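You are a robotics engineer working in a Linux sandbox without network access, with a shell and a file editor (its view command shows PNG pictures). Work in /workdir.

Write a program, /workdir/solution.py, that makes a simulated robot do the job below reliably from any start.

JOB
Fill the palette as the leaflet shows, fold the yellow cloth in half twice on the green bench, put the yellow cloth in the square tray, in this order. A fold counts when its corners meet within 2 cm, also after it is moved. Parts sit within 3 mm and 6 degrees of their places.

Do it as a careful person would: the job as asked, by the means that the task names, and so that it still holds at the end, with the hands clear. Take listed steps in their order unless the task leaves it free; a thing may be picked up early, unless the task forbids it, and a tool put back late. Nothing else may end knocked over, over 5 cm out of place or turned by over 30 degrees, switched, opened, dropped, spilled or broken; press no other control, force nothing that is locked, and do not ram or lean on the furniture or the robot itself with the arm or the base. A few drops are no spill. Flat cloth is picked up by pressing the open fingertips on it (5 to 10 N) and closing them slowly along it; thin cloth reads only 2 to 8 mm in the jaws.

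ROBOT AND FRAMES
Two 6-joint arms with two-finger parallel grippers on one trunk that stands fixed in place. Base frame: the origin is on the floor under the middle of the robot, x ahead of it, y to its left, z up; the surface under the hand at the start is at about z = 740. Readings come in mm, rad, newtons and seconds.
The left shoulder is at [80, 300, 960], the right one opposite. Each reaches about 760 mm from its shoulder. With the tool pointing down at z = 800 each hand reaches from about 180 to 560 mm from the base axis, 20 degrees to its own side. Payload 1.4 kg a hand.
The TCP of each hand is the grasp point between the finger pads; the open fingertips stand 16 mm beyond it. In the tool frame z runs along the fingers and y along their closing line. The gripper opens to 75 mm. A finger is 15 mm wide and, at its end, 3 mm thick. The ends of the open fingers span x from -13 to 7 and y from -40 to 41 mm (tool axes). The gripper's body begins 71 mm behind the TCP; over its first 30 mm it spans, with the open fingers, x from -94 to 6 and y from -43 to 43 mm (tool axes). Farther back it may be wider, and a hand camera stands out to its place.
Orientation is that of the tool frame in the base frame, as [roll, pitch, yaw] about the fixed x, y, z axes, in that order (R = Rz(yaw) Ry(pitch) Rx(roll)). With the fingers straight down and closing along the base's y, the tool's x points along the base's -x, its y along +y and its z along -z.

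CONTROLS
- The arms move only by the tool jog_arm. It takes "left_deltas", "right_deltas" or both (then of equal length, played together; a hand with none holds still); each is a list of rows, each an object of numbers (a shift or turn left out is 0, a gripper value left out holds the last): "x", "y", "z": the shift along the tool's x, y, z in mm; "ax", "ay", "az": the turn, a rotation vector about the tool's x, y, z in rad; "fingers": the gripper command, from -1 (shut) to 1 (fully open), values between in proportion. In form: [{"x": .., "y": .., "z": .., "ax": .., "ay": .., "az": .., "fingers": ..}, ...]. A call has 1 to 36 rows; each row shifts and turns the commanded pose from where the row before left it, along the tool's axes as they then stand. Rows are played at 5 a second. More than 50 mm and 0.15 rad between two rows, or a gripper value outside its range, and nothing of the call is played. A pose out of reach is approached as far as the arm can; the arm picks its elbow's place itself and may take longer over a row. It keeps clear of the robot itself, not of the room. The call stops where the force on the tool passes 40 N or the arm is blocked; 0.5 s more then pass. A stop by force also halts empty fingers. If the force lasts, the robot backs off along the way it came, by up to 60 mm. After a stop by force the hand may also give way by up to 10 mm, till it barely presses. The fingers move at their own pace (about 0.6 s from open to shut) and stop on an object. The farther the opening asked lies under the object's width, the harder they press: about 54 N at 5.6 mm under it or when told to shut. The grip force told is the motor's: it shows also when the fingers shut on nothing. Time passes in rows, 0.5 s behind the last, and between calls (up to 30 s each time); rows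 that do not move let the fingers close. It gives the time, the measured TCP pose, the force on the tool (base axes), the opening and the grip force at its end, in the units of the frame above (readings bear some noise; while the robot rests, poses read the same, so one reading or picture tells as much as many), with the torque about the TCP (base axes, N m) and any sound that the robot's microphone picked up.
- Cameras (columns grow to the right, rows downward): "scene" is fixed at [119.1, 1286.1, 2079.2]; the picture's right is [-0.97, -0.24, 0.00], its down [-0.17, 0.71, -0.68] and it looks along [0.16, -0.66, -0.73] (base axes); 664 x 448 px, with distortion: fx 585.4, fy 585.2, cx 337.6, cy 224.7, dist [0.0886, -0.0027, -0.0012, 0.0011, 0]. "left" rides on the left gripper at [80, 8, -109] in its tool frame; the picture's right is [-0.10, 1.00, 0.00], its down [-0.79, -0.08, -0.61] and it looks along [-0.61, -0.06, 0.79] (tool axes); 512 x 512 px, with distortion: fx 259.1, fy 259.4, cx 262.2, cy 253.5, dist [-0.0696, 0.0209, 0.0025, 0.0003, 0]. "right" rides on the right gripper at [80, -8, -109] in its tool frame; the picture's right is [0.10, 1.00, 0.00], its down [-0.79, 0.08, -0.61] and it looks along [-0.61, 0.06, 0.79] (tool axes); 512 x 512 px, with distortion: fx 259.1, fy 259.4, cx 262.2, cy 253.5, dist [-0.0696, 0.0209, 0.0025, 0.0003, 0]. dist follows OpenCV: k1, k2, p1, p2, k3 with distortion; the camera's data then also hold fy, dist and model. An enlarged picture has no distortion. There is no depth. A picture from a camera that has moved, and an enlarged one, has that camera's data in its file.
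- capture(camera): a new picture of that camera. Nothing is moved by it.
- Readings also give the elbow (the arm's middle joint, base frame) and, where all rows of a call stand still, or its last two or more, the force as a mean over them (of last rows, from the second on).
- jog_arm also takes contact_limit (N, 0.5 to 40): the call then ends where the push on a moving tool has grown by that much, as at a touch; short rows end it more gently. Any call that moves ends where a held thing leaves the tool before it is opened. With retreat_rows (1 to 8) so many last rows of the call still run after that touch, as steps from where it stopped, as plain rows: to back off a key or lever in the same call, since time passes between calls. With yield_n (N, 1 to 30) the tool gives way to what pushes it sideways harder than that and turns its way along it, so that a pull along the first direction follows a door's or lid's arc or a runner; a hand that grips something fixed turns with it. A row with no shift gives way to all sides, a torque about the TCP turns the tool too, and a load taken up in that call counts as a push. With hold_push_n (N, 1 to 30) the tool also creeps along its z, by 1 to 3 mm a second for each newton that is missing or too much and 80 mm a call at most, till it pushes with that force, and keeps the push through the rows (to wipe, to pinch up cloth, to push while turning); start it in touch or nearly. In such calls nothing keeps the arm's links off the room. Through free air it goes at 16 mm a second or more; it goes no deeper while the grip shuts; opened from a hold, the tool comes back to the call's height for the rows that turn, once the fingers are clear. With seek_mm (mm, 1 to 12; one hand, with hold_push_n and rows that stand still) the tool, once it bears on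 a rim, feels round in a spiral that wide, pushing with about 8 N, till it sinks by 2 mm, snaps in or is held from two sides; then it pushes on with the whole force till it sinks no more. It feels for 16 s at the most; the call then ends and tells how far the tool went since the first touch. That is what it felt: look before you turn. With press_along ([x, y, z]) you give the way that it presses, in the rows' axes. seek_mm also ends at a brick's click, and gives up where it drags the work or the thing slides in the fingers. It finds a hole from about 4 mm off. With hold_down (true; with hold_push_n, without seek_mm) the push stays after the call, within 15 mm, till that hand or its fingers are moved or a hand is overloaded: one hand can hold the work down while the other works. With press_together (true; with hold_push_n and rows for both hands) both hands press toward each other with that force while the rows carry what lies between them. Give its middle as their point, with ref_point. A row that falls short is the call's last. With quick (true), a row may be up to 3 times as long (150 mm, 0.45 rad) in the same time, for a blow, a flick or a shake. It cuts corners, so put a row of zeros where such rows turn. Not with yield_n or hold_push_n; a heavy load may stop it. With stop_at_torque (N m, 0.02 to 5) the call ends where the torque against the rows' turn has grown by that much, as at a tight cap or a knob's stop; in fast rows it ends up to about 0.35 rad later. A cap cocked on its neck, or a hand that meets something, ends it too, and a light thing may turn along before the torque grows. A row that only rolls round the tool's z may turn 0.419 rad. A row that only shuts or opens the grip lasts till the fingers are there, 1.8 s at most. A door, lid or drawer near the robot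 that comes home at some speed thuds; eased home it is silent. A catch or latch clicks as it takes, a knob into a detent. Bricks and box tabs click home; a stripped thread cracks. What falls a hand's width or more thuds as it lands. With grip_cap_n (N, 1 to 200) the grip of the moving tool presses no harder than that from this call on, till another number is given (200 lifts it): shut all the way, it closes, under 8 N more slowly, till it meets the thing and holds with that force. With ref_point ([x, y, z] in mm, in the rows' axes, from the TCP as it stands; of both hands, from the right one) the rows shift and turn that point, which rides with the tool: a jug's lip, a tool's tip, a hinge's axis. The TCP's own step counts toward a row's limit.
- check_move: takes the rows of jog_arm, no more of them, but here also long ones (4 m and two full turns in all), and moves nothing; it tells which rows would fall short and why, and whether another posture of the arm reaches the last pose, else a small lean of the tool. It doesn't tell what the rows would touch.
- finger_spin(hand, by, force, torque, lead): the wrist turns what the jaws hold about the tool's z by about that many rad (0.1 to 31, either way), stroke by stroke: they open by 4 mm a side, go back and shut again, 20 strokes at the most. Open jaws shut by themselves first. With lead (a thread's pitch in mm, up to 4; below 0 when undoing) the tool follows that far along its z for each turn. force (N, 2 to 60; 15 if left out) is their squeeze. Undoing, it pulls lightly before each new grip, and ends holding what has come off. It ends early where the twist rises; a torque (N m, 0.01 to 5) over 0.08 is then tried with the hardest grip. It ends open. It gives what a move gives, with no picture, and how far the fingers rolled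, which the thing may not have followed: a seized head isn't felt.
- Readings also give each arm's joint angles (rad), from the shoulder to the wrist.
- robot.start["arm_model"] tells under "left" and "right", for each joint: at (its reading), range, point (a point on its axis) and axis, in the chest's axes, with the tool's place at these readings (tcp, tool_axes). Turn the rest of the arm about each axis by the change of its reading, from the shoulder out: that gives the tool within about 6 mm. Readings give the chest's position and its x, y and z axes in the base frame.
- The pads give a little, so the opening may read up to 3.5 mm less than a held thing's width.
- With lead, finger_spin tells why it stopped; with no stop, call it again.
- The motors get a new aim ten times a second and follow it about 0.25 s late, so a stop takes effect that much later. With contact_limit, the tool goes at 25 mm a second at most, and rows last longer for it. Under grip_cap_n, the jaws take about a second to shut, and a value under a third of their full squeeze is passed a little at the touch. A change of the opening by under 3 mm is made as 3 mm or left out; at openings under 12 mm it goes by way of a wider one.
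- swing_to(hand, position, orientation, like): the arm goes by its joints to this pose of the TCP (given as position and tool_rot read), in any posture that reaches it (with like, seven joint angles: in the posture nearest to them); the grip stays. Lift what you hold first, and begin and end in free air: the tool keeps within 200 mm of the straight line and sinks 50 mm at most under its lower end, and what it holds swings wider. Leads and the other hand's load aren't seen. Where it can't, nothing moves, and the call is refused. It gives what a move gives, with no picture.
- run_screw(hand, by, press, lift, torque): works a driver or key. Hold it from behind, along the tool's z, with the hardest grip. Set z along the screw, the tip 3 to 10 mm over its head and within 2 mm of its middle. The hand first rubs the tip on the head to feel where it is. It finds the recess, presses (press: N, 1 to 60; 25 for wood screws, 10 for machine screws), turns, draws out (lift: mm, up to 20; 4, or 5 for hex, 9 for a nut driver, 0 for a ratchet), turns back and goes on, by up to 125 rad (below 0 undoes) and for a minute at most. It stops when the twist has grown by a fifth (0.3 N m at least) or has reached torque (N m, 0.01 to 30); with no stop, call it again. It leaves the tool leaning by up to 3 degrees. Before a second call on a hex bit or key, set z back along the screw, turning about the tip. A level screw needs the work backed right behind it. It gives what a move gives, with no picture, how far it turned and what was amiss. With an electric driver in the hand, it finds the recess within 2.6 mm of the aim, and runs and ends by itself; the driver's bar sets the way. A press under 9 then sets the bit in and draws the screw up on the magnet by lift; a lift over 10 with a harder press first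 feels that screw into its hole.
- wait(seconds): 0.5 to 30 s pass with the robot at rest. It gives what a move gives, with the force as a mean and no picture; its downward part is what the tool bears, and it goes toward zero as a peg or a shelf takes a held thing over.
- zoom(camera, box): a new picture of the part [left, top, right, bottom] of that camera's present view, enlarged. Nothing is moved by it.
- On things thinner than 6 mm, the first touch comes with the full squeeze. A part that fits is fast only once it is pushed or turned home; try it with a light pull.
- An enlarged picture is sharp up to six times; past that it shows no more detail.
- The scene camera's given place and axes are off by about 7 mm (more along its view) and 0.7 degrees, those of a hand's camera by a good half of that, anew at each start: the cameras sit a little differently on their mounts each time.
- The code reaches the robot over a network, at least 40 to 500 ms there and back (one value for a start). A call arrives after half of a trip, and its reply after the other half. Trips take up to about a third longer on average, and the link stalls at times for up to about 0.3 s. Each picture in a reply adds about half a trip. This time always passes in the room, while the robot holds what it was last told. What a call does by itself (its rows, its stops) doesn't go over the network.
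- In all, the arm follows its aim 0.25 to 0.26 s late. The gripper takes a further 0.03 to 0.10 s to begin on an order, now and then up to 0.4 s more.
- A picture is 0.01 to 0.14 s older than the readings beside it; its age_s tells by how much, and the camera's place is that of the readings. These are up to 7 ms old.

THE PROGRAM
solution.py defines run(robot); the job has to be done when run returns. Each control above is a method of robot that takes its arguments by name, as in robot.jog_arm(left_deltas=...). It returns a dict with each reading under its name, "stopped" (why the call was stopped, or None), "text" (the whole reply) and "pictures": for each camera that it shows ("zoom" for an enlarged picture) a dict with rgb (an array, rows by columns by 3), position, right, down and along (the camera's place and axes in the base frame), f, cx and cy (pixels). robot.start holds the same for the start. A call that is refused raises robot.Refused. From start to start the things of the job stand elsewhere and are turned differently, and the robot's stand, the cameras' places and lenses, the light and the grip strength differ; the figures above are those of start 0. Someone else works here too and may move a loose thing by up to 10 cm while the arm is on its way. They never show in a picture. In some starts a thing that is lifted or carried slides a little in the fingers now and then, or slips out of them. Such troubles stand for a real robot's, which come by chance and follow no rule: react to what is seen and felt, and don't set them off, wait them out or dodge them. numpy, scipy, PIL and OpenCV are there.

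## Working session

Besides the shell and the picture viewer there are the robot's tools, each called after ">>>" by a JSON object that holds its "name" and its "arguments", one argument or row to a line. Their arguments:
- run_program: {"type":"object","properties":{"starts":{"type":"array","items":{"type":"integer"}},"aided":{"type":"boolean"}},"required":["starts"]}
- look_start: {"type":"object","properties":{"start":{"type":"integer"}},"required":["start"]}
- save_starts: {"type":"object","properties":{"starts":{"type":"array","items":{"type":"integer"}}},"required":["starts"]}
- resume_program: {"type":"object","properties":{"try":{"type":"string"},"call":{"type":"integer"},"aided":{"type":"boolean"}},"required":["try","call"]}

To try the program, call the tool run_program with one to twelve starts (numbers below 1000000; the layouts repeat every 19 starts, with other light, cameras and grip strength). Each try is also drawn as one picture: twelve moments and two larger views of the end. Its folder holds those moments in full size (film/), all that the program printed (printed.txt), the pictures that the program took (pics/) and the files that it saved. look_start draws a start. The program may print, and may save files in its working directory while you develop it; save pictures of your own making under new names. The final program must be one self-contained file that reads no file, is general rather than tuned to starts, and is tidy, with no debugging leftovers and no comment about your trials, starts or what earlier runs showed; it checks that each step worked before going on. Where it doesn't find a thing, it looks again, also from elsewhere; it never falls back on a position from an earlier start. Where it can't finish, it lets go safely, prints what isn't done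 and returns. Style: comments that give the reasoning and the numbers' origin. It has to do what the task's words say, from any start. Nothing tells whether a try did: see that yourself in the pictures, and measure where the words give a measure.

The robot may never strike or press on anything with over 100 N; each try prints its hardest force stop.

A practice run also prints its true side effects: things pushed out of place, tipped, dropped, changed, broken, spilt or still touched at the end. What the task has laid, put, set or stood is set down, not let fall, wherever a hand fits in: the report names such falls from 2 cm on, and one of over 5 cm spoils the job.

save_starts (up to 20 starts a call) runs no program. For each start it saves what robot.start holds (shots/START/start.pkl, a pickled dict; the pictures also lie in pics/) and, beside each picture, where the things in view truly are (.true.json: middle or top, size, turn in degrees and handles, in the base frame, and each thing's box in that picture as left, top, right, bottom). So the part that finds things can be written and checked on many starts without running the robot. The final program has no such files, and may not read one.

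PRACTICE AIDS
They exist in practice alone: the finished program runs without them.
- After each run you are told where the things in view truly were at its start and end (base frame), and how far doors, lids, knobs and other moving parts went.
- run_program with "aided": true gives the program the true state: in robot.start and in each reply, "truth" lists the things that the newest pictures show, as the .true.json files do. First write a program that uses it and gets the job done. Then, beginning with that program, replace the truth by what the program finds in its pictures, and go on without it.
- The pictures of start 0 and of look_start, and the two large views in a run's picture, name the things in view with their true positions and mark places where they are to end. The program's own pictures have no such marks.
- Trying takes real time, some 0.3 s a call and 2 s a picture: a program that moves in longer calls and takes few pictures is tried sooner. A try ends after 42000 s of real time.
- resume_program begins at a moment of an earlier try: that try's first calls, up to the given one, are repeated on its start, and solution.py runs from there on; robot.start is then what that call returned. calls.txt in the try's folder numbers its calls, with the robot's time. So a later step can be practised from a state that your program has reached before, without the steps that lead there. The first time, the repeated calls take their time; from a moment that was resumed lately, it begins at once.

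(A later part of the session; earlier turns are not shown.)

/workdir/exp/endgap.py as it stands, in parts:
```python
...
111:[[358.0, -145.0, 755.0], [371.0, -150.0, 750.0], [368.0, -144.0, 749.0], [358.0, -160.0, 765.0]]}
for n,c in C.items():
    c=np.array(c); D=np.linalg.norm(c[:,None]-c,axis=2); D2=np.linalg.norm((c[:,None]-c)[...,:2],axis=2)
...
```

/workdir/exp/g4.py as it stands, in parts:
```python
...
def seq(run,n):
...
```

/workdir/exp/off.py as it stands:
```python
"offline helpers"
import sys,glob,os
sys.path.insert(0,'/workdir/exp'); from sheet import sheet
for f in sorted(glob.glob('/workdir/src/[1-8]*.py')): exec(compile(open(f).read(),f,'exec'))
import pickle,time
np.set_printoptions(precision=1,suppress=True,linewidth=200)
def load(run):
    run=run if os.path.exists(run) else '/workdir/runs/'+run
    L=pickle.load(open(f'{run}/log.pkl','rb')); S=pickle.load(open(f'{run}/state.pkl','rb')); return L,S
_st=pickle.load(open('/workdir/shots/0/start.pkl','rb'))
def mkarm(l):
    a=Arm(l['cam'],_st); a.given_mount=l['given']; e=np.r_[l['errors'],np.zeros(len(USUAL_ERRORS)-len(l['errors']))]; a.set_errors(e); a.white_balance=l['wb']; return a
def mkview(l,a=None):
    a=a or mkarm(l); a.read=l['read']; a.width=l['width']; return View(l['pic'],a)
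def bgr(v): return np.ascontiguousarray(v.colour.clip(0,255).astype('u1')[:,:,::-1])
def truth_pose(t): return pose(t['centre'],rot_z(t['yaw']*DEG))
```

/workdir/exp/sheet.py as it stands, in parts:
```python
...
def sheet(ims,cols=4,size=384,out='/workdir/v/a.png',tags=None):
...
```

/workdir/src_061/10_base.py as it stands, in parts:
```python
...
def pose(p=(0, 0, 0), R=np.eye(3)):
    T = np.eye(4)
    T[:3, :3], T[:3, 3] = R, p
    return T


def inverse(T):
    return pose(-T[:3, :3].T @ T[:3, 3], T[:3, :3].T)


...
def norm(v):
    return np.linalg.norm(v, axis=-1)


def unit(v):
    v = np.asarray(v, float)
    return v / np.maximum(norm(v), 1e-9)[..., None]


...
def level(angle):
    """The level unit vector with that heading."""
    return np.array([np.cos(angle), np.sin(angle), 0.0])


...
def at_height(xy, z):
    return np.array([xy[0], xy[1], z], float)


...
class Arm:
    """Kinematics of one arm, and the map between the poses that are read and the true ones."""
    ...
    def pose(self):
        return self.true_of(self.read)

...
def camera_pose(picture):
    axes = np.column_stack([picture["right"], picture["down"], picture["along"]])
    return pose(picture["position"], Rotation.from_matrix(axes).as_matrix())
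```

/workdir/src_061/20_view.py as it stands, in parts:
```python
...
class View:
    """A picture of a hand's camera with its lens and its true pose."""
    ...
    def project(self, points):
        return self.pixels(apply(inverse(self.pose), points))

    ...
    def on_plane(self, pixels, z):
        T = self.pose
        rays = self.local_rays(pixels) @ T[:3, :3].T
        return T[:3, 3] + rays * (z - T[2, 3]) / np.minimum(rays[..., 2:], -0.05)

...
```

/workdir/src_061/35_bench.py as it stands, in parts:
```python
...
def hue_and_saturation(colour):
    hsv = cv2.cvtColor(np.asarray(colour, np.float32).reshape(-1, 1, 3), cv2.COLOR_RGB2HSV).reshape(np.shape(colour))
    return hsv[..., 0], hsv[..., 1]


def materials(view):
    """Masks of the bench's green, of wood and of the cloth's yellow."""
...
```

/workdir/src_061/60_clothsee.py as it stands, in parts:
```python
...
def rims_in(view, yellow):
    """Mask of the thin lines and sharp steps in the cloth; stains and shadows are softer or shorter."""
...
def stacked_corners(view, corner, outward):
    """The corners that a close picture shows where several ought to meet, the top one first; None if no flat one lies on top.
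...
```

View /workdir/v/a.png

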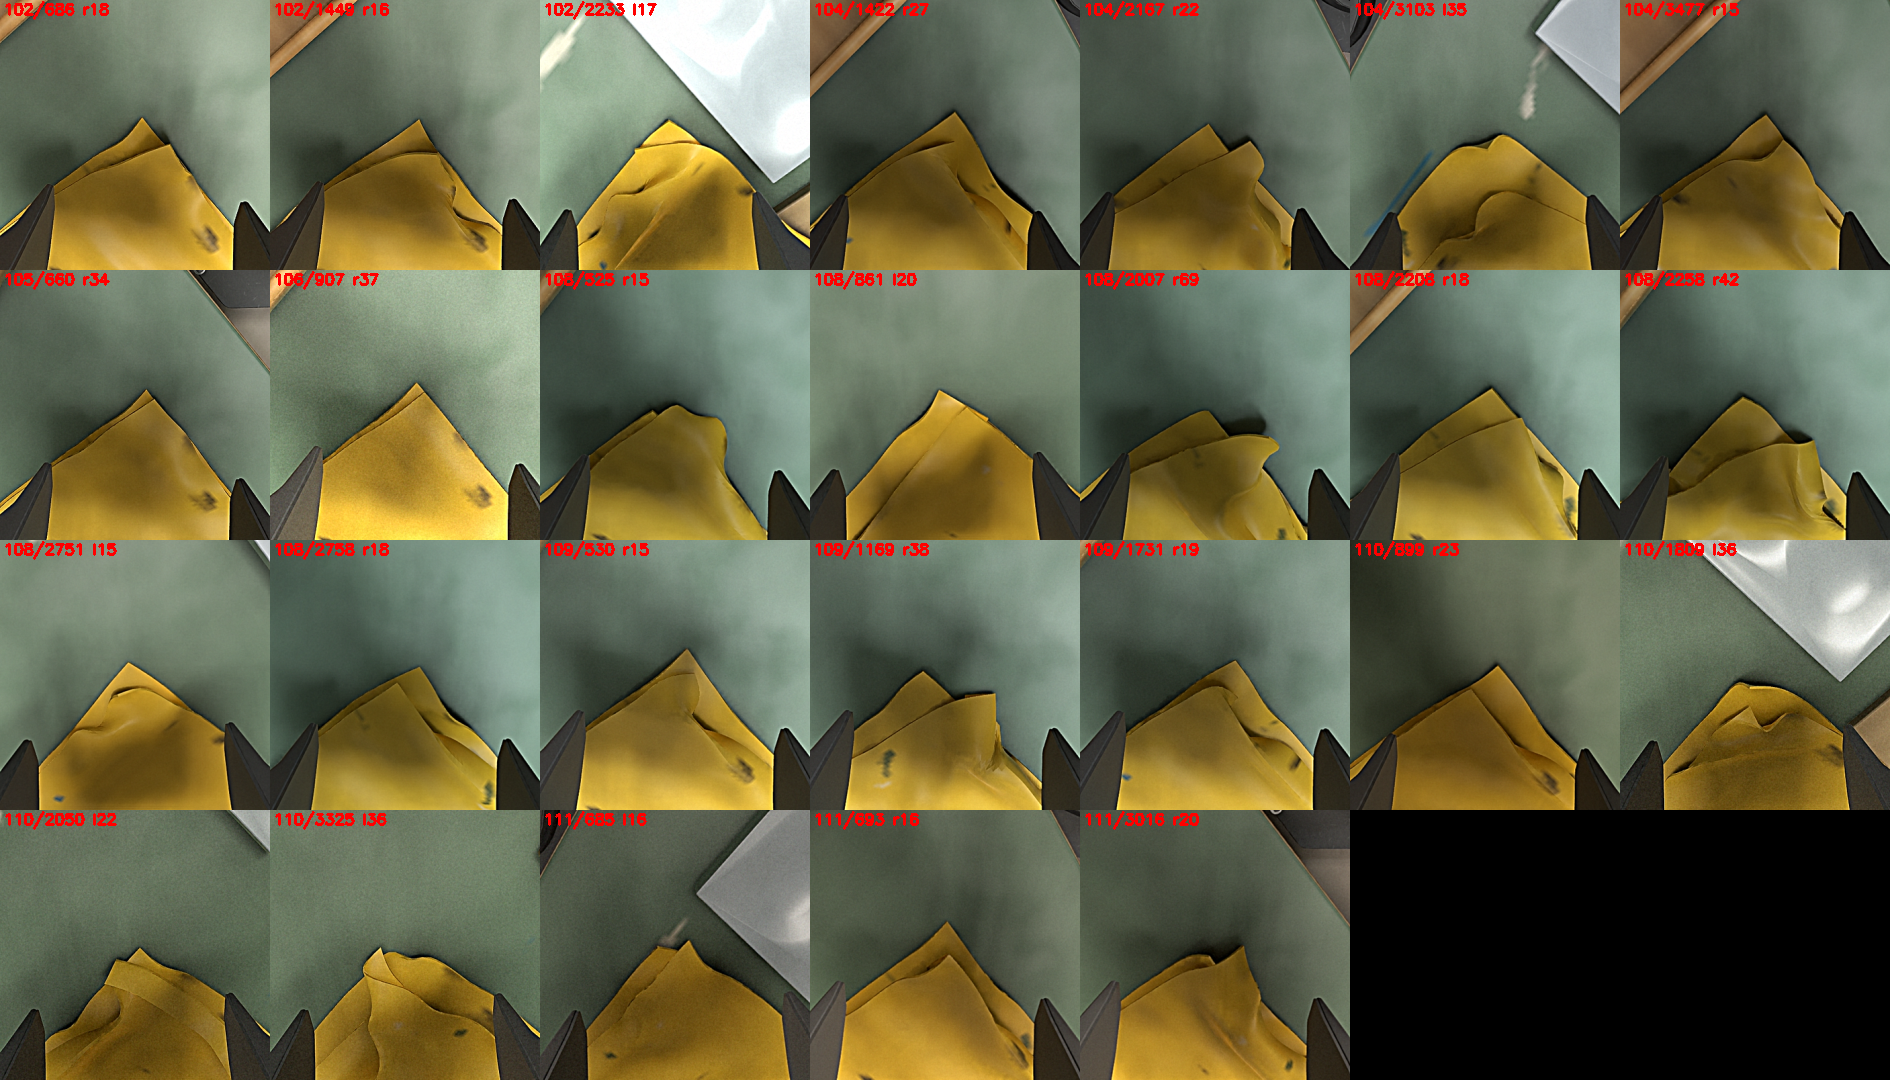

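```bash
cd /workdir; sed -n 1,140p src/20_view.py; ls v/set | wc -l; ls v/set | cut -c1-3 | sort | uniq -c; cat exp/vset.py; cat exp/v7.py
```

```text
# ------------------------------------------------------------------ pictures

# A finger as two convex parts (tool axes, y from its pad outward), and the outline of the hand's
# body as its camera sees it; both measured on pictures of one hand taken by the other.
FINGER = [np.array([[6, 0, 16], [6, 2.5, 16], [-4, 0, 16], [-4, 2.5, 16], [8, 0, -10], [8, 6.5, -10],
                    [-25, 0, -10], [-25, 6.5, -10]], float),
          np.array([[8, 0, -10], [8, 6.5, -10], [-25, 0, -10], [-25, 6.5, -10], [10, 0, -68], [10, 30, -68],
                    [-85, 0, -68], [-85, 30, -68]], float)]
BODY_OUTLINE = np.array([[x, y, z] for x in (6, -85) for y in (-58, 58) for z in (-72, -115)], float)


class View:
    """A picture of a hand's camera with its lens and its true pose."""

    def __init__(self, picture, arm):
        self.rgb = picture["rgb"]
        self.focal = np.array([picture["f"], picture.get("fy", picture["f"])], float)
        self.centre = np.array([picture["cx"], picture["cy"]], float)
        self.dist = np.array(picture.get("dist", np.zeros(5)), float)
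        self.arm, self.read, self.width = arm, arm.read, arm.width
        self.colour = self.rgb * arm.white_balance

    @property
    def pose(self):
        return self.arm.true_of(self.read) @ self.arm.mount

    def pixels(self, local):
        """Pixels of points that are given in the camera's frame."""
        depth = np.maximum(local[..., 2], 1.0)
        x, y = local[..., 0] / depth, local[..., 1] / depth
        k1, k2, p1, p2, k3 = self.dist
        r = np.minimum(x * x + y * y, 4.0)
        gain = 1 + r * (k1 + r * (k2 + r * k3))
        bent = [x * gain + 2 * p1 * x * y + p2 * (r + 2 * x * x), y * gain + p1 * (r + 2 * y * y) + 2 * p2 * x * y]
        return np.stack(bent, -1) * self.focal + self.centre

    def project(self, points):
        return self.pixels(apply(inverse(self.pose), points))

    def local_rays(self, pixels):
        K = np.array([[self.focal[0], 0, self.centre[0]], [0, self.focal[1], self.centre[1]], [0, 0, 1]])
        flat = cv2.undistortPointsIter(np.array(pixels, float).reshape(-1, 1, 2), K, self.dist, None, None,
                                       (cv2.TERM_CRITERIA_COUNT, 12, 0)).reshape(-1, 2)
        return np.column_stack([flat, np.ones(len(flat))]).reshape(np.shape(pixels)[:-1] + (3,))

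    def on_plane(self, pixels, z):
        T = self.pose
        rays = self.local_rays(pixels) @ T[:3, :3].T
        return T[:3, 3] + rays * (z - T[2, 3]) / np.minimum(rays[..., 2:], -0.05)

    def inside(self, pixels, margin=2):
        return np.all((pixels > margin) & (pixels < np.array(self.rgb.shape[1::-1]) - 1 - margin), axis=-1)

    def silhouette(self, local, margin):
        """Mask of the convex hull of points in the camera's frame, grown by `margin` pixels."""
        mask = np.zeros(self.rgb.shape[:2], np.uint8)
        hull = cv2.convexHull(np.clip(self.pixels(local), -5000, 5000).round().astype(np.int32))
        cv2.fillConvexPoly(mask, hull, 1)
        cv2.polylines(mask, [hull], True, 1, max(1, int(round(2 * margin))))
        return mask > 0

    def clear_of_hand(self, margin=1.5):
        """Mask of the pixels that the camera's own hand doesn't hide; the margin is in mm."""
        to_camera = inverse(self.arm.mount)
        parts = [BODY_OUTLINE] + [(part + [0, self.width / 2, 0]) * [1, side, 1] for part in FINGER for side in (-1, 1)]
        return ~np.any([self.silhouette(apply(to_camera, part), margin * self.focal[0] / 140) for part in parts], axis=0)

    def from_above(self, image, grid, z):
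        """An image of this view as it lies on a level plane; 0 where the view doesn't reach."""
        pixels = self.project(grid.points(z)).astype(np.float32)
        return cv2.remap(image.astype(np.float32), pixels[..., 0], pixels[..., 1], cv2.INTER_LINEAR)


class Grid:
    """A map of the bench: columns run along the base's x, rows along its y."""

    def __init__(self, low, high, cell):
        self.low, self.cell = np.array(low[:2], float), cell
        self.shape = tuple(np.ceil((np.array(high[:2]) - self.low) / cell).astype(int)[::-1] + 1)

    def points(self, z):
        rows, columns = np.indices(self.shape)
        return np.dstack([self.low[0] + columns * self.cell, self.low[1] + rows * self.cell, np.full(self.shape, z)])

    def place(self, cells):
        """Base x, y of (column, row)."""
        return self.low + np.asarray(cells, float) * self.cell

    def cells(self, points):
        return (np.asarray(points, float)[..., :2] - self.low) / self.cell

    def sample(self, image, points):
        return sample(image, self.cells(points))


def sample(image, pixels):
    return ndimage.map_coordinates(np.asarray(image, np.float32), [pixels[..., 1], pixels[..., 0]], order=1, mode="nearest")


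def blur(image, sigma):
    return cv2.GaussianBlur(np.asarray(image, np.float32), (0, 0), sigma)


def rectangle_edges(middle, half, z, spacing):
    """Points along a level rectangle's sides, clear of its corners, and their outward normals."""
    points, normals = [], []
    for axis in (0, 1):
        for sign in (-1, 1):
            span = half[1 - axis] - 2
            for along in np.linspace(-span, span, max(2, int(2 * span / spacing))):
                normal = np.eye(3)[axis] * sign
                points.append(at_height(middle, z) + normal * half[axis] + np.eye(3)[1 - axis] * along)
                normals.append(normal)
    return np.array(points), np.array(normals)


def find_edges(image, pixels, directions, reach):
    """The steepest rise along each direction within `reach` pixels: its offset and its height."""
    span = np.arange(-reach - 1, reach + 1.01, 0.5)
    values = sample(image, pixels[:, None] + directions[:, None] * span[:, None])
    rise, middle = values[:, 4:] - values[:, :-4], span[2:-2]
    peak, each = np.clip(rise.argmax(1), 1, rise.shape[1] - 2), np.arange(len(pixels))
    before, top, after = rise[each, peak - 1], rise[each, peak], rise[each, peak + 1]
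    fraction = np.clip(0.5 * (before - after) / np.minimum(before - 2 * top + after, -1e-6), -1, 1)
    return middle[peak] + 0.5 * fraction, top


def fit_edges(view, image, T, points, normals, reaches, least_rise, usable=None, prior=None):
    """Refines a thing's pose T in the camera's frame, till its edges lie where the image rises along their normals.

    `prior` holds the tolerated shifts and turns of the first guess, in the thing's axes. Gives
    the pose and, for each point, whether an edge was found there.
    """
    tangents = np.cross(normals, UP)
    guess = T
    for reach in reaches:
        pixels = view.pixels(apply(T, points))
        across = unit(view.pixels(apply(T, points + tangents)) - pixels)[:, ::-1] * [1, -1]
993
     56 044
      6 046
      2 047
     62 048
     81 049
     86 050
     94 051
     16 052
     94 053
    223 056
    102 058
     24 059
    147 060
"vset.py FIRSTRUN LASTRUN: appends the inspection pictures of runs to v/set/"
exec(open('/workdir/exp/off.py').read())
os.makedirs('/workdir/v/set',exist_ok=True); n=0
class Jpg:
    def __init__(s,a): s.b=cv2.imencode('.jpg',np.ascontiguousarray(a),[cv2.IMWRITE_JPEG_QUALITY,98,cv2.IMWRITE_JPEG_SAMPLING_FACTOR,cv2.IMWRITE_JPEG_SAMPLING_FACTOR_444])[1]
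    def __reduce__(s): return cv2.imdecode,(s.b,1)
for d in sorted(glob.glob('/workdir/runs/0[4-9][0-9]_start*')):
    if not int(sys.argv[1])<=int(os.path.basename(d)[:3])<=int(sys.argv[2]) or not os.path.exists(d+'/log.pkl'): continue
    try: L=pickle.load(open(d+'/log.pkl','rb'))
    except Exception as e: continue
    for i,l in enumerate(L):
        if l['tag'].rstrip('0123456789_') in('check','stack','intray') and l['cam']!='scene' and l['pic']['f']>500:
            l=dict(l,run=os.path.basename(d),i=i,truth={k:v for k,v in l['truth'].items() if k in('yellow cloth','square tray')}); l['pic']=dict(l['pic'],rgb=Jpg(l['pic']['rgb']))
            pickle.dump(l,open(f"/workdir/v/set/{l['run']}_{i:03d}.pkl",'wb')); n+=1
print(n)
"fold-1 readings by component: v7.py first"
exec(open('/workdir/exp/off.py').read())
res={}
for f in sorted(glob.glob('/workdir/v/set/*.pkl')):
    if int(os.path.basename(f)[:3])<int(sys.argv[1]): continue
    l=pickle.load(open(f,'rb')); t=l['tag']
    if t!='check1': continue
    v=mkview(l); C=np.array(l['truth']['yellow cloth']['own_corners']); mid=v.on_plane(np.array([256.,256.]),745)
    C=C[np.argsort(norm(C-mid))[:2]]; c=C.mean(0); m=np.array(l['truth']['yellow cloth']['centre']); outward=level(np.pi*0.75*np.sign(c[1]-m[1])); d=norm(C[:,None]-C).max()
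    if d>80: continue
    P=stacked_corners(v,at_height(c,745),outward)
    dv=abs(C[0]-C[1])
    res.setdefault((round(d),round(dv[0]),round(dv[1]),l['run'],l['cam']),[]).append((99,99) if P is None else tuple(np.round(np.ptp(P,axis=0)[:2]).astype(int).tolist()))
for k in sorted(res): print('%d(%d,%d)'%k[:3],k[3][:3]+'_'+k[3][9:],k[4][0],*['%d,%d'%r for r in res[k]],end=' | ')
```

```bash
cd /workdir; grep -n "white_balance" src/*.py | cut -c1-220; sed -n 255,275p src/60_clothsee.py >/dev/null; sed -n 12,24p src/35_bench.py; grep -n "class Arm" -A45 src/10_base.py | cut -c1-200; grep -n "def look" -A32 src/20_view.py src/10_base.py | cut -c1-200
```

```text
src/10_base.py:136:        self.white_balance = np.ones(3, np.float32)
src/20_view.py:23:        self.colour = self.rgb * arm.white_balance
src/30_calib.py:218:    arm.white_balance = np.median(colours[:, 1:2] / colours, axis=0).astype(np.float32)
    return hsv[..., 0], hsv[..., 1]


def materials(view):
    """Masks of the bench's green, of wood and of the cloth's yellow."""
    hue, saturation = hue_and_saturation(blur(view.colour, 0.7))
    clear = view.clear_of_hand()
    green = (hue > 62) & (hue < 135) & (saturation > 0.085) & (saturation < 0.32)
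    yellow = (hue < 64) & (saturation > np.interp(hue, [33, 38, 50], [1.0, 0.55, 0.38]))
    wood = (hue > 27) & (hue < 42) & (saturation > 0.25) & (saturation < 0.66) & ~yellow
    return green & clear, wood & clear, yellow & clear


125:class Arm:
126-    """Kinematics of one arm, and the map between the poses that are read and the true ones."""
127-
128-    def __init__(self, name, start):
129-        self.name = name
130-        self.side = 1 if name == "left" else -1
131-        self.base = np.array([60.0, 300.0 * self.side, 960.0])
132-        self.update(start)
133-        self.aim = self.read                # the commanded pose, in the terms of the readings
134-        self.opening = self.width           # the commanded opening
135-        self.given_mount = inverse(self.read) @ camera_pose(start["pictures"][name])
136-        self.white_balance = np.ones(3, np.float32)
137-        self.set_errors(USUAL_ERRORS)
138-        self.lens = View(start["pictures"][name], self)
139-
140-    def update(self, reply):
141-        turn = Rotation.from_euler("xyz", reply[self.name + "_tool_rot"]).as_matrix()
142-        self.read = pose(reply[self.name + "_position"], turn)
143-        self.width = reply[self.name + "_gripper_width"]
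144-        self.force = np.array(reply[self.name + "_ft_force"])
145-
146-    def set_errors(self, errors):
147-        """Six joint zero errors, three sags, the camera's shift and turn, and the TCP's error amid its work space."""
148-        self.errors = errors
149-        middle = self.joints(pose(self.base + [330, 0, -160], hand_down(0)))
150-        self.offset = errors[15:18] + (self.forward(middle) - self.forward(middle + self.bend(middle)))[:3, 3]
151-        self.mount = pose(self.given_mount[:3, 3] + errors[9:12], rot(errors[12:15]) @ self.given_mount[:3, :3])
152-
153-    def bend(self, q):
154-        """How far the links stand from their motors: a zero error, and a sag that grows with the lever."""
155-        upper, fore, hand = np.sin(q[1]), np.sin(q[1] + q[2] - 0.24), np.sin(q[1] + q[2] + q[3])
156-        levers = [0, upper + 0.6 * fore + 0.2 * hand - 0.8, fore + 0.3 * hand - 0.9, hand, 0, 0]
157-        return self.errors[:6] + np.r_[0, self.errors[6:9], 0, 0] * levers
158-
159-    def forward(self, q):
160-        pitch = np.cumsum(q[1:4])
161-        wrist = (rot_y(pitch[0]) @ UP * UPPER_ARM + rot_y(pitch[1]) @ FOREARM
162-                 + rot_y(pitch[2]) @ UP * WRIST + [SHOULDER_OUT, 0, 0])
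163-        R = rot_z(q[0]) @ rot_y(pitch[2]) @ rot_x(q[4]) @ rot_z(q[5])
164-        return pose(self.base + rot_z(q[0]) @ wrist + R @ WRIST_TO_TCP, R)
165-
166-    def joints(self, T):
167-        """The elbow-up joint angles of a pose; too far away, they are those of the straight arm."""
168-        wrist = T[:3, 3] - T[:3, :3] @ WRIST_TO_TCP - self.base
169-        yaw = heading(wrist)
170-        M = rot_z(-yaw) @ T[:3, :3]
src/10_base.py:339:    def look(self, arm, point=None, span=None):
src/10_base.py-340-        """A picture of a hand's camera; with a point, enlarged so that it is `span` mm wide there."""
src/10_base.py-341-        self.rest()  # a picture is older than the pose that comes with it
src/10_base.py-342-        if point is None:
src/10_base.py-343-            picture = self.robot.capture(camera=arm.name)["pictures"][arm.name]
src/10_base.py-344-        else:
src/10_base.py-345-            local = apply(inverse(arm.pose @ arm.mount), point)
src/10_base.py-346-            half = np.clip(span / 2 * arm.lens.focal[0] / norm(local), 43, 255)
src/10_base.py-347-            middle = np.clip(arm.lens.pixels(local), half, 512 - half)
src/10_base.py-348-            box = [int(v) for v in (*(middle - half), *(middle + half))]
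src/10_base.py-349-            picture = self.robot.zoom(camera=arm.name, box=box)["pictures"]["zoom"]
src/10_base.py-350-        arm.read = camera_pose(picture) @ inverse(arm.given_mount)
src/10_base.py-351-        return View(picture, arm)
src/10_base.py-352-
src/10_base.py-353-
src/10_base.py-354-def finger_command(opening):
src/10_base.py-355-    return float(np.clip(2 * opening / JAW - 1, -1, 1))
src/10_base.py-356-
src/10_base.py-357-
src/10_base.py-358-def row(shift, turn, opening):
src/10_base.py-359-    return dict(zip(("x", "y", "z", "ax", "ay", "az", "fingers"), map(float, [*shift, *turn, finger_command(opening)])))
src/10_base.py-360-
src/10_base.py-361-
src/10_base.py-362-def camera_pose(picture):
src/10_base.py-363-    axes = np.column_stack([picture["right"], picture["down"], picture["along"]])
src/10_base.py-364-    return pose(picture["position"], Rotation.from_matrix(axes).as_matrix())
```

```bash
cd /workdir; cat > exp/w0.py <<'EOF'
"harness for the corner check: samples() gives pairs of pictures, with the truth where it is known"
exec(open('/workdir/exp/off.py').read())
import g4,re
END={}
exec(open('/workdir/exp/endgap.py').read().split('for n,c in')[0].replace('C={','END={'))
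def view_of(j,wb=None):
    name='left' if 0 else j['cam']; a=Arm(name,_st); rgb=cv2.imread(j['png'])[...,::-1].copy()
    a.read=camera_pose(j)@inverse(a.given_mount); a.width=75.
    g=rgb[:200].reshape(-1,3).astype(float); h,s=hue_and_saturation(g); ok=(s<.35)&(g[:,1]>g[:,0])&(g[:,1]>40); m=np.median(g[ok],axis=0); a.white_balance=(np.array([.905,1,.82])/m*m[1]).astype('f4')
    return View(dict(j,rgb=rgb),a)
def samples(first=53):
    out={}
    for f in sorted(glob.glob('/workdir/v/set/*.pkl')):
        if int(os.path.basename(f)[:3])<first: continue
        l=pickle.load(open(f,'rb')); t=l['tag']; v=mkview(l); C=np.array(l['truth']['yellow cloth']['own_corners']); mid=v.on_plane(np.array([256.,256.]),745)
        C=C[np.argsort(norm(C-mid))[:2 if t=='check1' else 4]]; c=C.mean(0); m=np.array(l['truth']['yellow cloth']['centre']); d=norm(C[:,None]-C).max()
        if d>70: continue
        out.setdefault((l['run'],t,l['cam'],round(d,1)),dict(name='%s/%s/%d'%(l['run'][1:3],l['run'][9:],l['i']),kind=t,d=d,C=C,views=[],corner=at_height(c,745),outward=level(np.pi*.75*np.sign(c[1]-m[1])),cam=l['cam']))['views'].append(v)
    out=list(out.values())
    for run,ends in RUNS.items():
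      for n in ends:
        S=g4.seq(run,n)
        for i,(kind,g,p) in enumerate(S):
            cam='right' if kind[-1]=='r' else 'left'; vs=[view_of(dict(j,cam=cam)) for j in p]
            s=dict(name='%s/%d'%(n,p[0]['k']),kind='check1' if kind[0]=='F' else 'intray' if kind[0]=='I' else 'stack',d=None,C=None,views=vs,corner=at_height(vs[1].on_plane(np.array([256.,256.]),742),745),outward=level(np.pi*.75*(1 if cam=='left' else -1)),cam=cam,read=g)
            if i==len(S)-1 and kind[0]=='I': C=np.array(ends[n]); s['d']=norm(C[:,None]-C).max()
            out.append(s)
    return out
RUNS={'061':END}
def width(P,v):
    if P is None: return 99
    ray=unit(P[0]-v.pose[:3,3]); A=P-np.outer(P@ray,ray); return norm(A[:,None]-A).max()
EOF
cat > exp/w1.py <<'EOF'
exec(open('/workdir/exp/w0.py').read())
t=time.time(); S=samples(); print(len(S),time.time()-t, {k:sum(s['kind']==k for s in S) for k in ('check1','stack','intray')},sum(len(s['views']) for s in S))
G=[np.median(v.colour[:100].reshape(-1,3),axis=0) for s in S[:60:3] for v in s['views'][:1]]; print(np.median([g/g[1] for g in G],axis=0)*100)
ims=[];tags=[]
for s in S:
    if s['name'].split('/')[0] in('105','106') and s['kind']=='check1' and s['cam']=='right' and int(s['read'])>30:
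        for v in s['views']:
            t=time.time(); P=stacked_corners(v,s['corner'],s['outward']); print(time.time()-t)
            y=materials(v)[2]; r=rims_in(v,y); im=bgr(v); im2=im.copy(); im2[r&y]=(255,0,0)
            for p in v.project(P): cv2.circle(im2,tuple(p.round().astype(int)),4,(0,0,255),1)
            ims+=[im[150:,75:437],im2[150:,75:437]]; tags+=[s['name'],'%.0f'%width(P,v)]
sheet(ims,4,440,tags=tags)
EOF
python3 exp/w1.py
```

```text
Traceback (most recent call last):
  File "/workdir/exp/w1.py", line 2, in <module>
    t=time.time(); S=samples(); print(len(S),time.time()-t, {k:sum(s['kind']==k for s in S) for k in ('check1','stack','intray')},sum(len(s['views']) for s in S))
                     ~~~~~~~^^
  File "<string>", line 25, in samples
  File "/workdir/src/20_view.py", line 50, in on_plane
    rays = self.local_rays(pixels) @ T[:3, :3].T
           ~~~~~~~~~~~~~~~^^^^^^^^
  File "/workdir/src/20_view.py", line 44, in local_rays
    flat = cv2.undistortPointsIter(np.array(pixels, float).reshape(-1, 1, 2), K, self.dist, None, None,
           ~~~~~~~~~~~~~~~~~~~~~~~^^^^^^^^^^^^^^^^^^^^^^^^^^^^^^^^^^^^^^^^^^^^^^^^^^^^^^^^^^^^^^^^^^^^^
cv2.error: OpenCV(4.12.0) /io/opencv/modules/calib3d/src/undistort.dispatch.cpp:362: error: (-215:Assertion failed) CV_IS_MAT(_distCoeffs) && (_distCoeffs->rows == 1 || _distCoeffs->cols == 1) && (_distCoeffs->rows*_distCoeffs->cols == 4 || _distCoeffs->rows*_distCoeffs->cols == 5 || _distCoeffs->rows*_distCoeffs->cols == 8 || _distCoeffs->rows*_distCoeffs->cols == 12 || _distCoeffs->rows*_distCoeffs->cols == 14) in function 'cvUndistortPointsInternal'
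```

View /workdir/v/a.png

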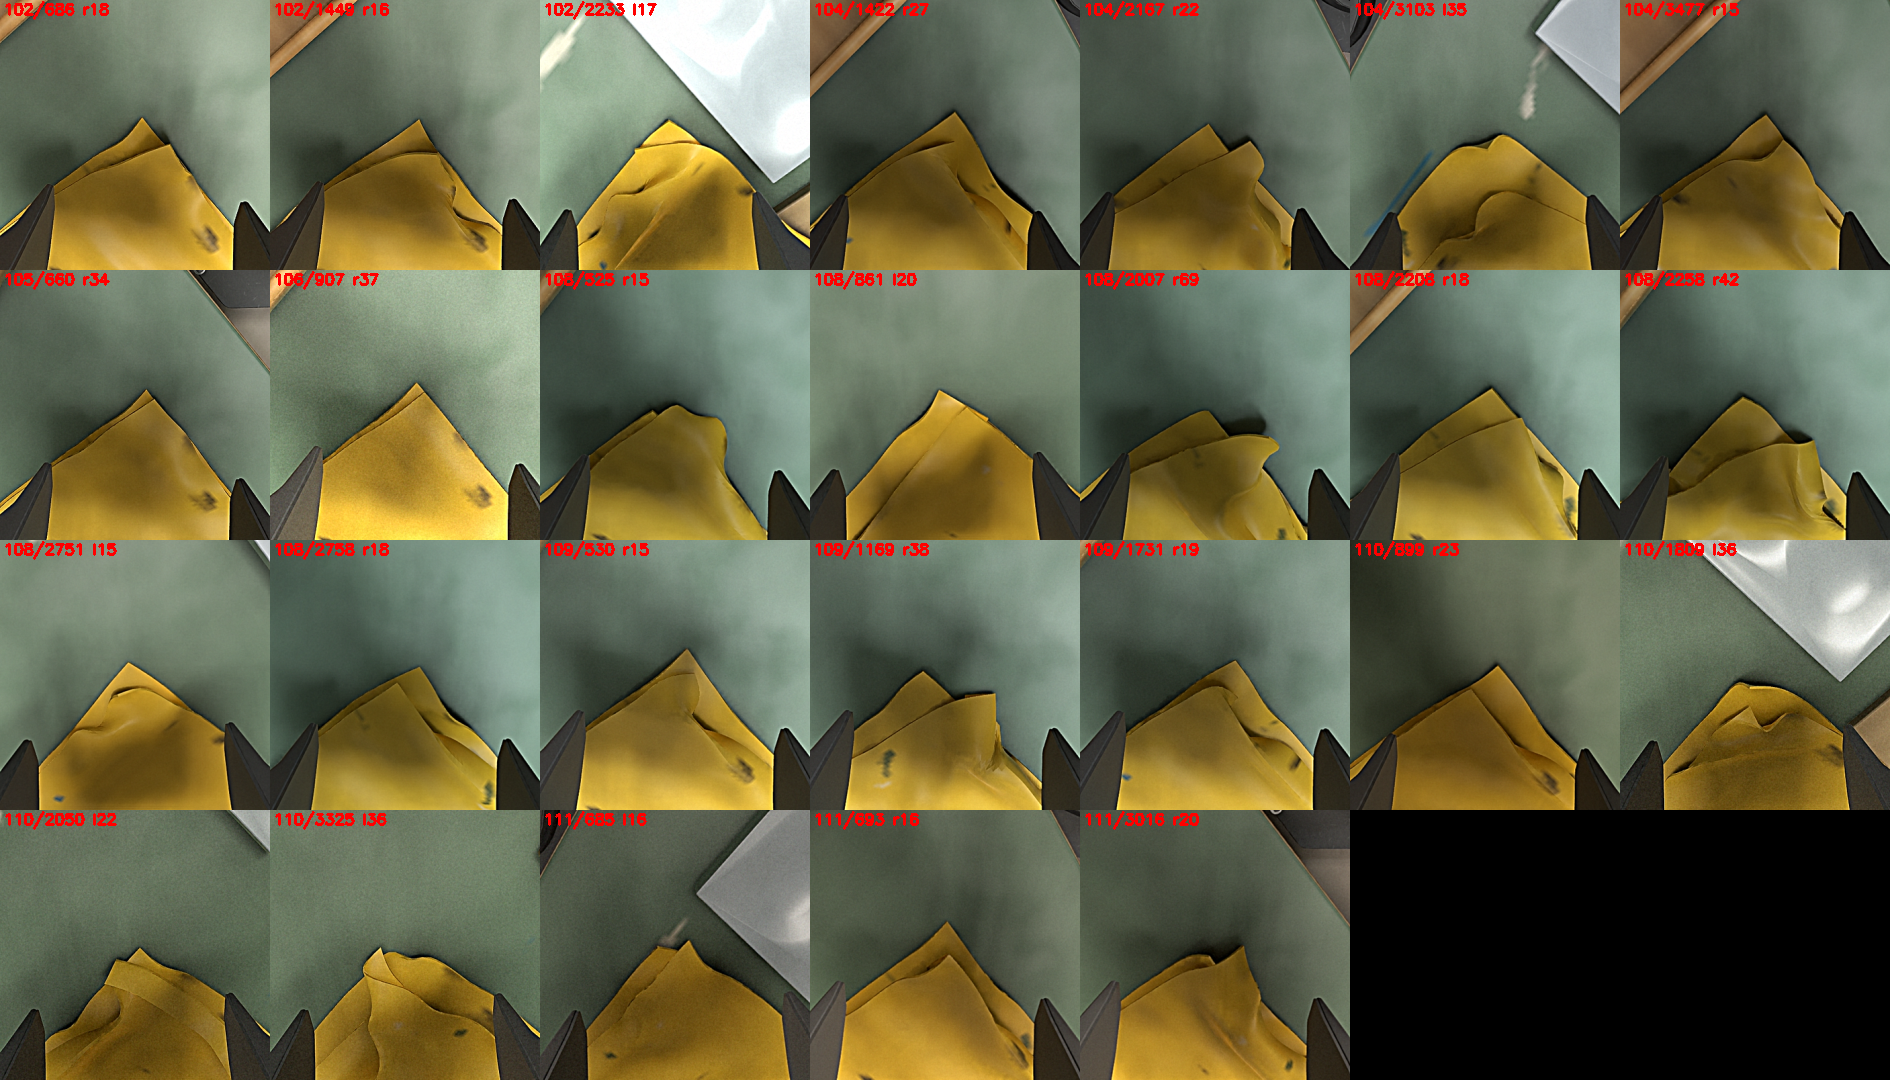

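```bash
cd /workdir; sed -i 's/return View(dict(j,rgb=rgb),a)/return View(dict(j,rgb=rgb,dist=np.zeros(5)),a)/' exp/w0.py; python3 exp/w1.py
```

```text
bash: 23007 Killed                     python3 exp/w1.py
```

View /workdir/v/a.png

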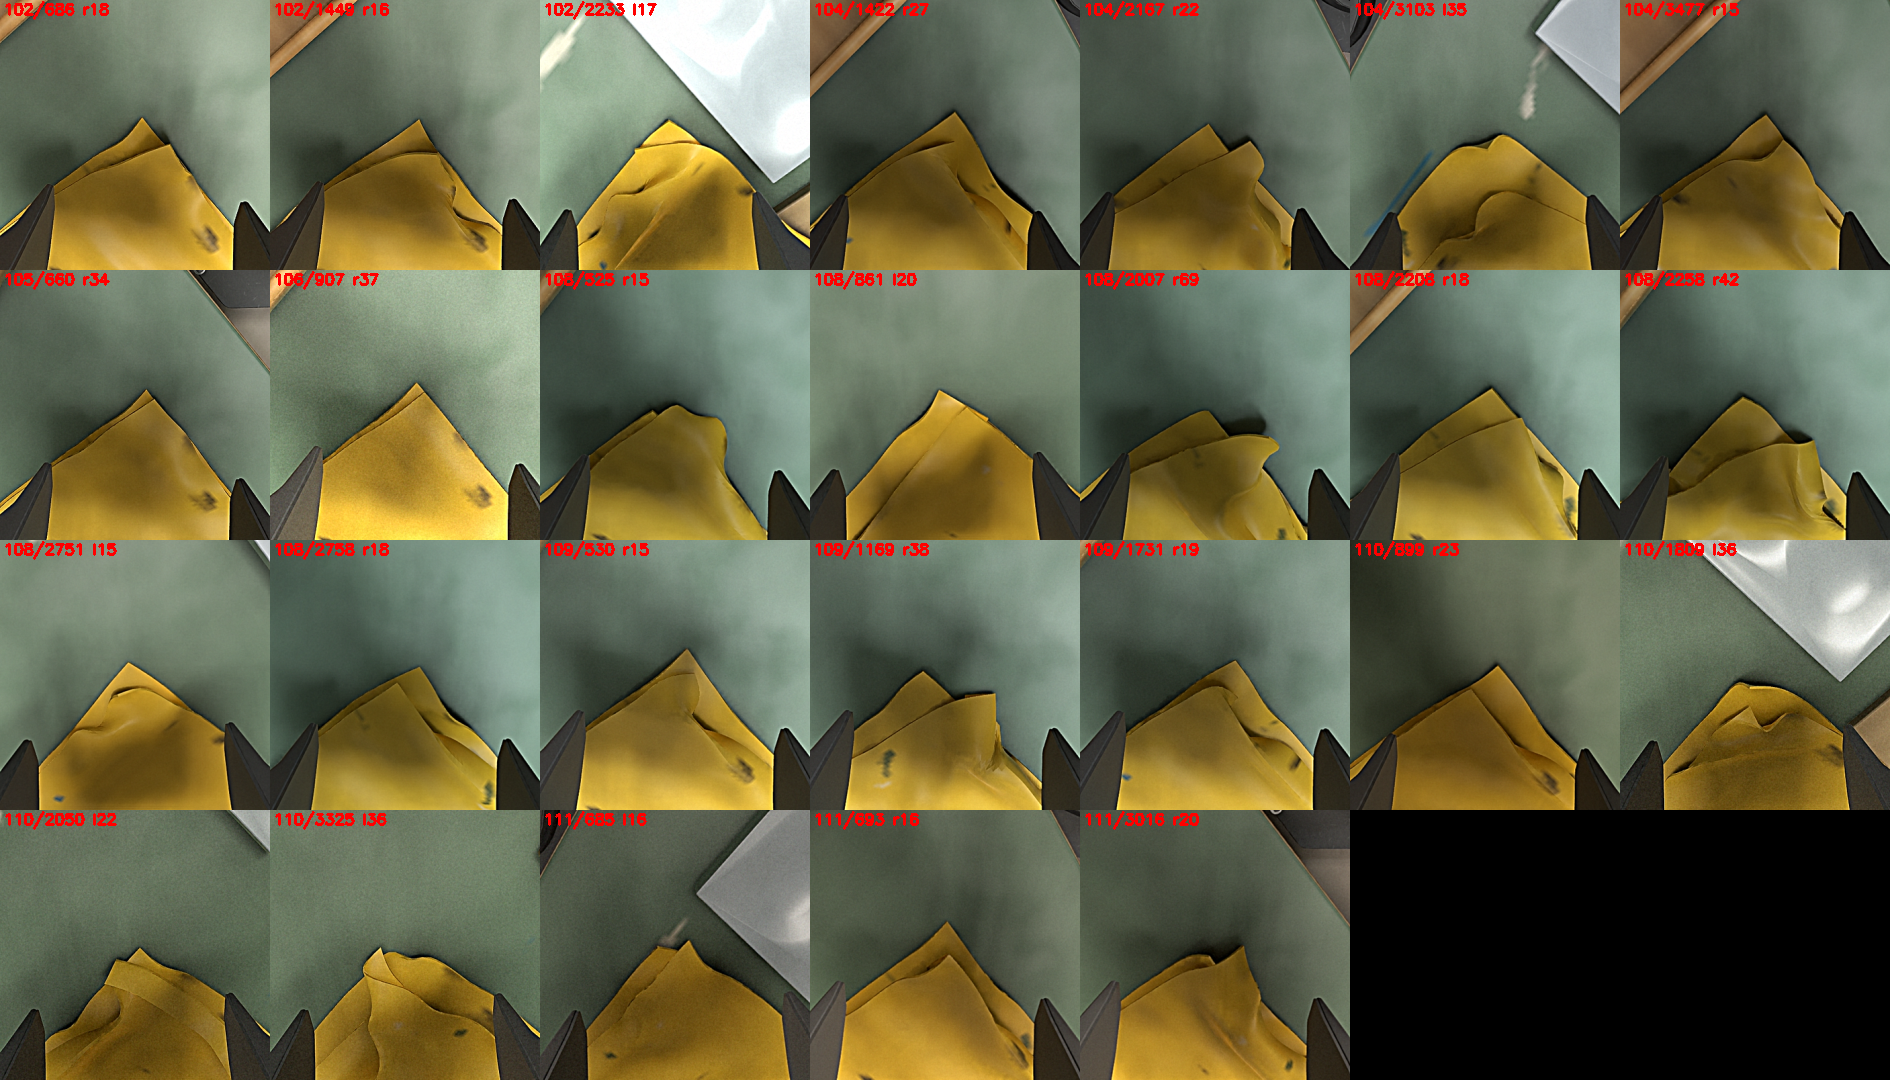

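```bash
cd /workdir; cat > exp/w0.py <<'EOF'
"harness for the corner check: samples() gives pairs of pictures, with the truth where it is known"
exec(open('/workdir/exp/off.py').read())
import g4,re
exec(open('/workdir/exp/endgap.py').read().split('for n,c in')[0].replace('C={','END={'))
RUNS={'061':END}
def view_of(j):
    if isinstance(j,str): return mkview(pickle.load(open(j,'rb')))
    a=Arm(j['cam'],_st); rgb=cv2.imread(j['png'])[...,::-1].copy()
    a.read=camera_pose(j)@inverse(a.given_mount); a.width=75.
    g=rgb[:200:4,::4].reshape(-1,3).astype(float); h,s=hue_and_saturation(g); ok=(s<.35)&(g[:,1]>g[:,0])&(g[:,1]>40); m=np.median(g[ok],axis=0) if ok.sum()>200 else np.array([.905,1,.82]); a.white_balance=(np.array([.905,1,.82])/m*m[1]).astype('f4')
    return View(dict(j,rgb=rgb,dist=np.zeros(5)),a)
def views(s): return [view_of(j) for j in s['pics']]
def build(first=53):
    out={}
    for f in sorted(glob.glob('/workdir/v/set/*.pkl')):
        if int(os.path.basename(f)[:3])<first: continue
        l=pickle.load(open(f,'rb')); t=l['tag']; v=mkview(l); C=np.array(l['truth']['yellow cloth']['own_corners']); mid=v.on_plane(np.array([256.,256.]),745)
        C=C[np.argsort(norm(C-mid))[:2 if t=='check1' else 4]]; c=C.mean(0); m=np.array(l['truth']['yellow cloth']['centre']); d=norm(C[:,None]-C).max()
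        if d>70: continue
        out.setdefault((l['run'],t,l['cam'],round(d,1)),dict(name='%s/%s/%d'%(l['run'][1:3],l['run'][9:],l['i']),kind=t,d=d,C=C,pics=[],corner=at_height(c,745),outward=level(np.pi*.75*np.sign(c[1]-m[1])),cam=l['cam']))['pics'].append(f)
    out=list(out.values())
    for run,ends in RUNS.items():
      for n in ends:
        S=g4.seq(run,n)
        for i,(kind,g,p) in enumerate(S):
            cam='right' if kind[-1]=='r' else 'left'; js=[dict(j,cam=cam) for j in p]
            s=dict(name='%s/%d'%(n,p[0]['k']),kind='check1' if kind[0]=='F' else 'intray' if kind[0]=='I' else 'stack',d=None,C=None,pics=js,corner=at_height(view_of(js[1]).on_plane(np.array([256.,256.]),742),745),outward=level(np.pi*.75*(1 if cam=='left' else -1)),cam=cam,read=g)
            if i==len(S)-1 and kind[0]=='I': C=np.array(ends[n]); s['d']=norm(C[:,None]-C).max()
            out.append(s)
    pickle.dump(out,open('/workdir/v/samples.pkl','wb'))
def samples():
    if not os.path.exists('/workdir/v/samples.pkl'): build()
    return pickle.load(open('/workdir/v/samples.pkl','rb'))
def width(P,v):
    if P is None: return 99
    ray=unit(P[0]-v.pose[:3,3]); A=P-np.outer(P@ray,ray); return norm(A[:,None]-A).max()
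EOF
cat > exp/w1.py <<'EOF'
exec(open('/workdir/exp/w0.py').read())
t=time.time(); S=samples(); print(len(S),time.time()-t, {k:(sum(s['kind']==k for s in S),sum(s['kind']==k and s['d'] is not None for s in S)) for k in ('check1','stack','intray')},sum(len(s['pics']) for s in S))
G=[np.median(views(s)[0].colour[:100].reshape(-1,3),axis=0) for s in S[:200:10] if s['kind']=='check1']; print(np.median([g/g[1] for g in G],axis=0)*100)
ims=[];tags=[]
for s in S:
    if s['name'].split('/')[0] in('105','106') and s['kind']=='check1' and s['cam']=='right' and int(s['read'])>30:
        for v in views(s):
            t=time.time(); P=stacked_corners(v,s['corner'],s['outward']); print(time.time()-t)
            y=materials(v)[2]; r=rims_in(v,y); im=bgr(v); im2=im.copy(); im2[r&y]=(255,0,0)
            for p in v.project(P): cv2.circle(im2,tuple(p.round().astype(int)),4,(0,0,255),1)
            ims+=[im[150:,75:437],im2[150:,75:437]]; tags+=[s['name'],'%.0f'%width(P,v)]
sheet(ims,4,360,tags=tags)
EOF
python3 exp/w1.py
```

```text
403 5.346426725387573 {'check1': (221, 149), 'stack': (118, 76), 'intray': (64, 57)} 772
[ 98.8 100.   84.2]
0.3083033561706543
0.3194396495819092
0.30759119987487793
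0.30649828910827637
```

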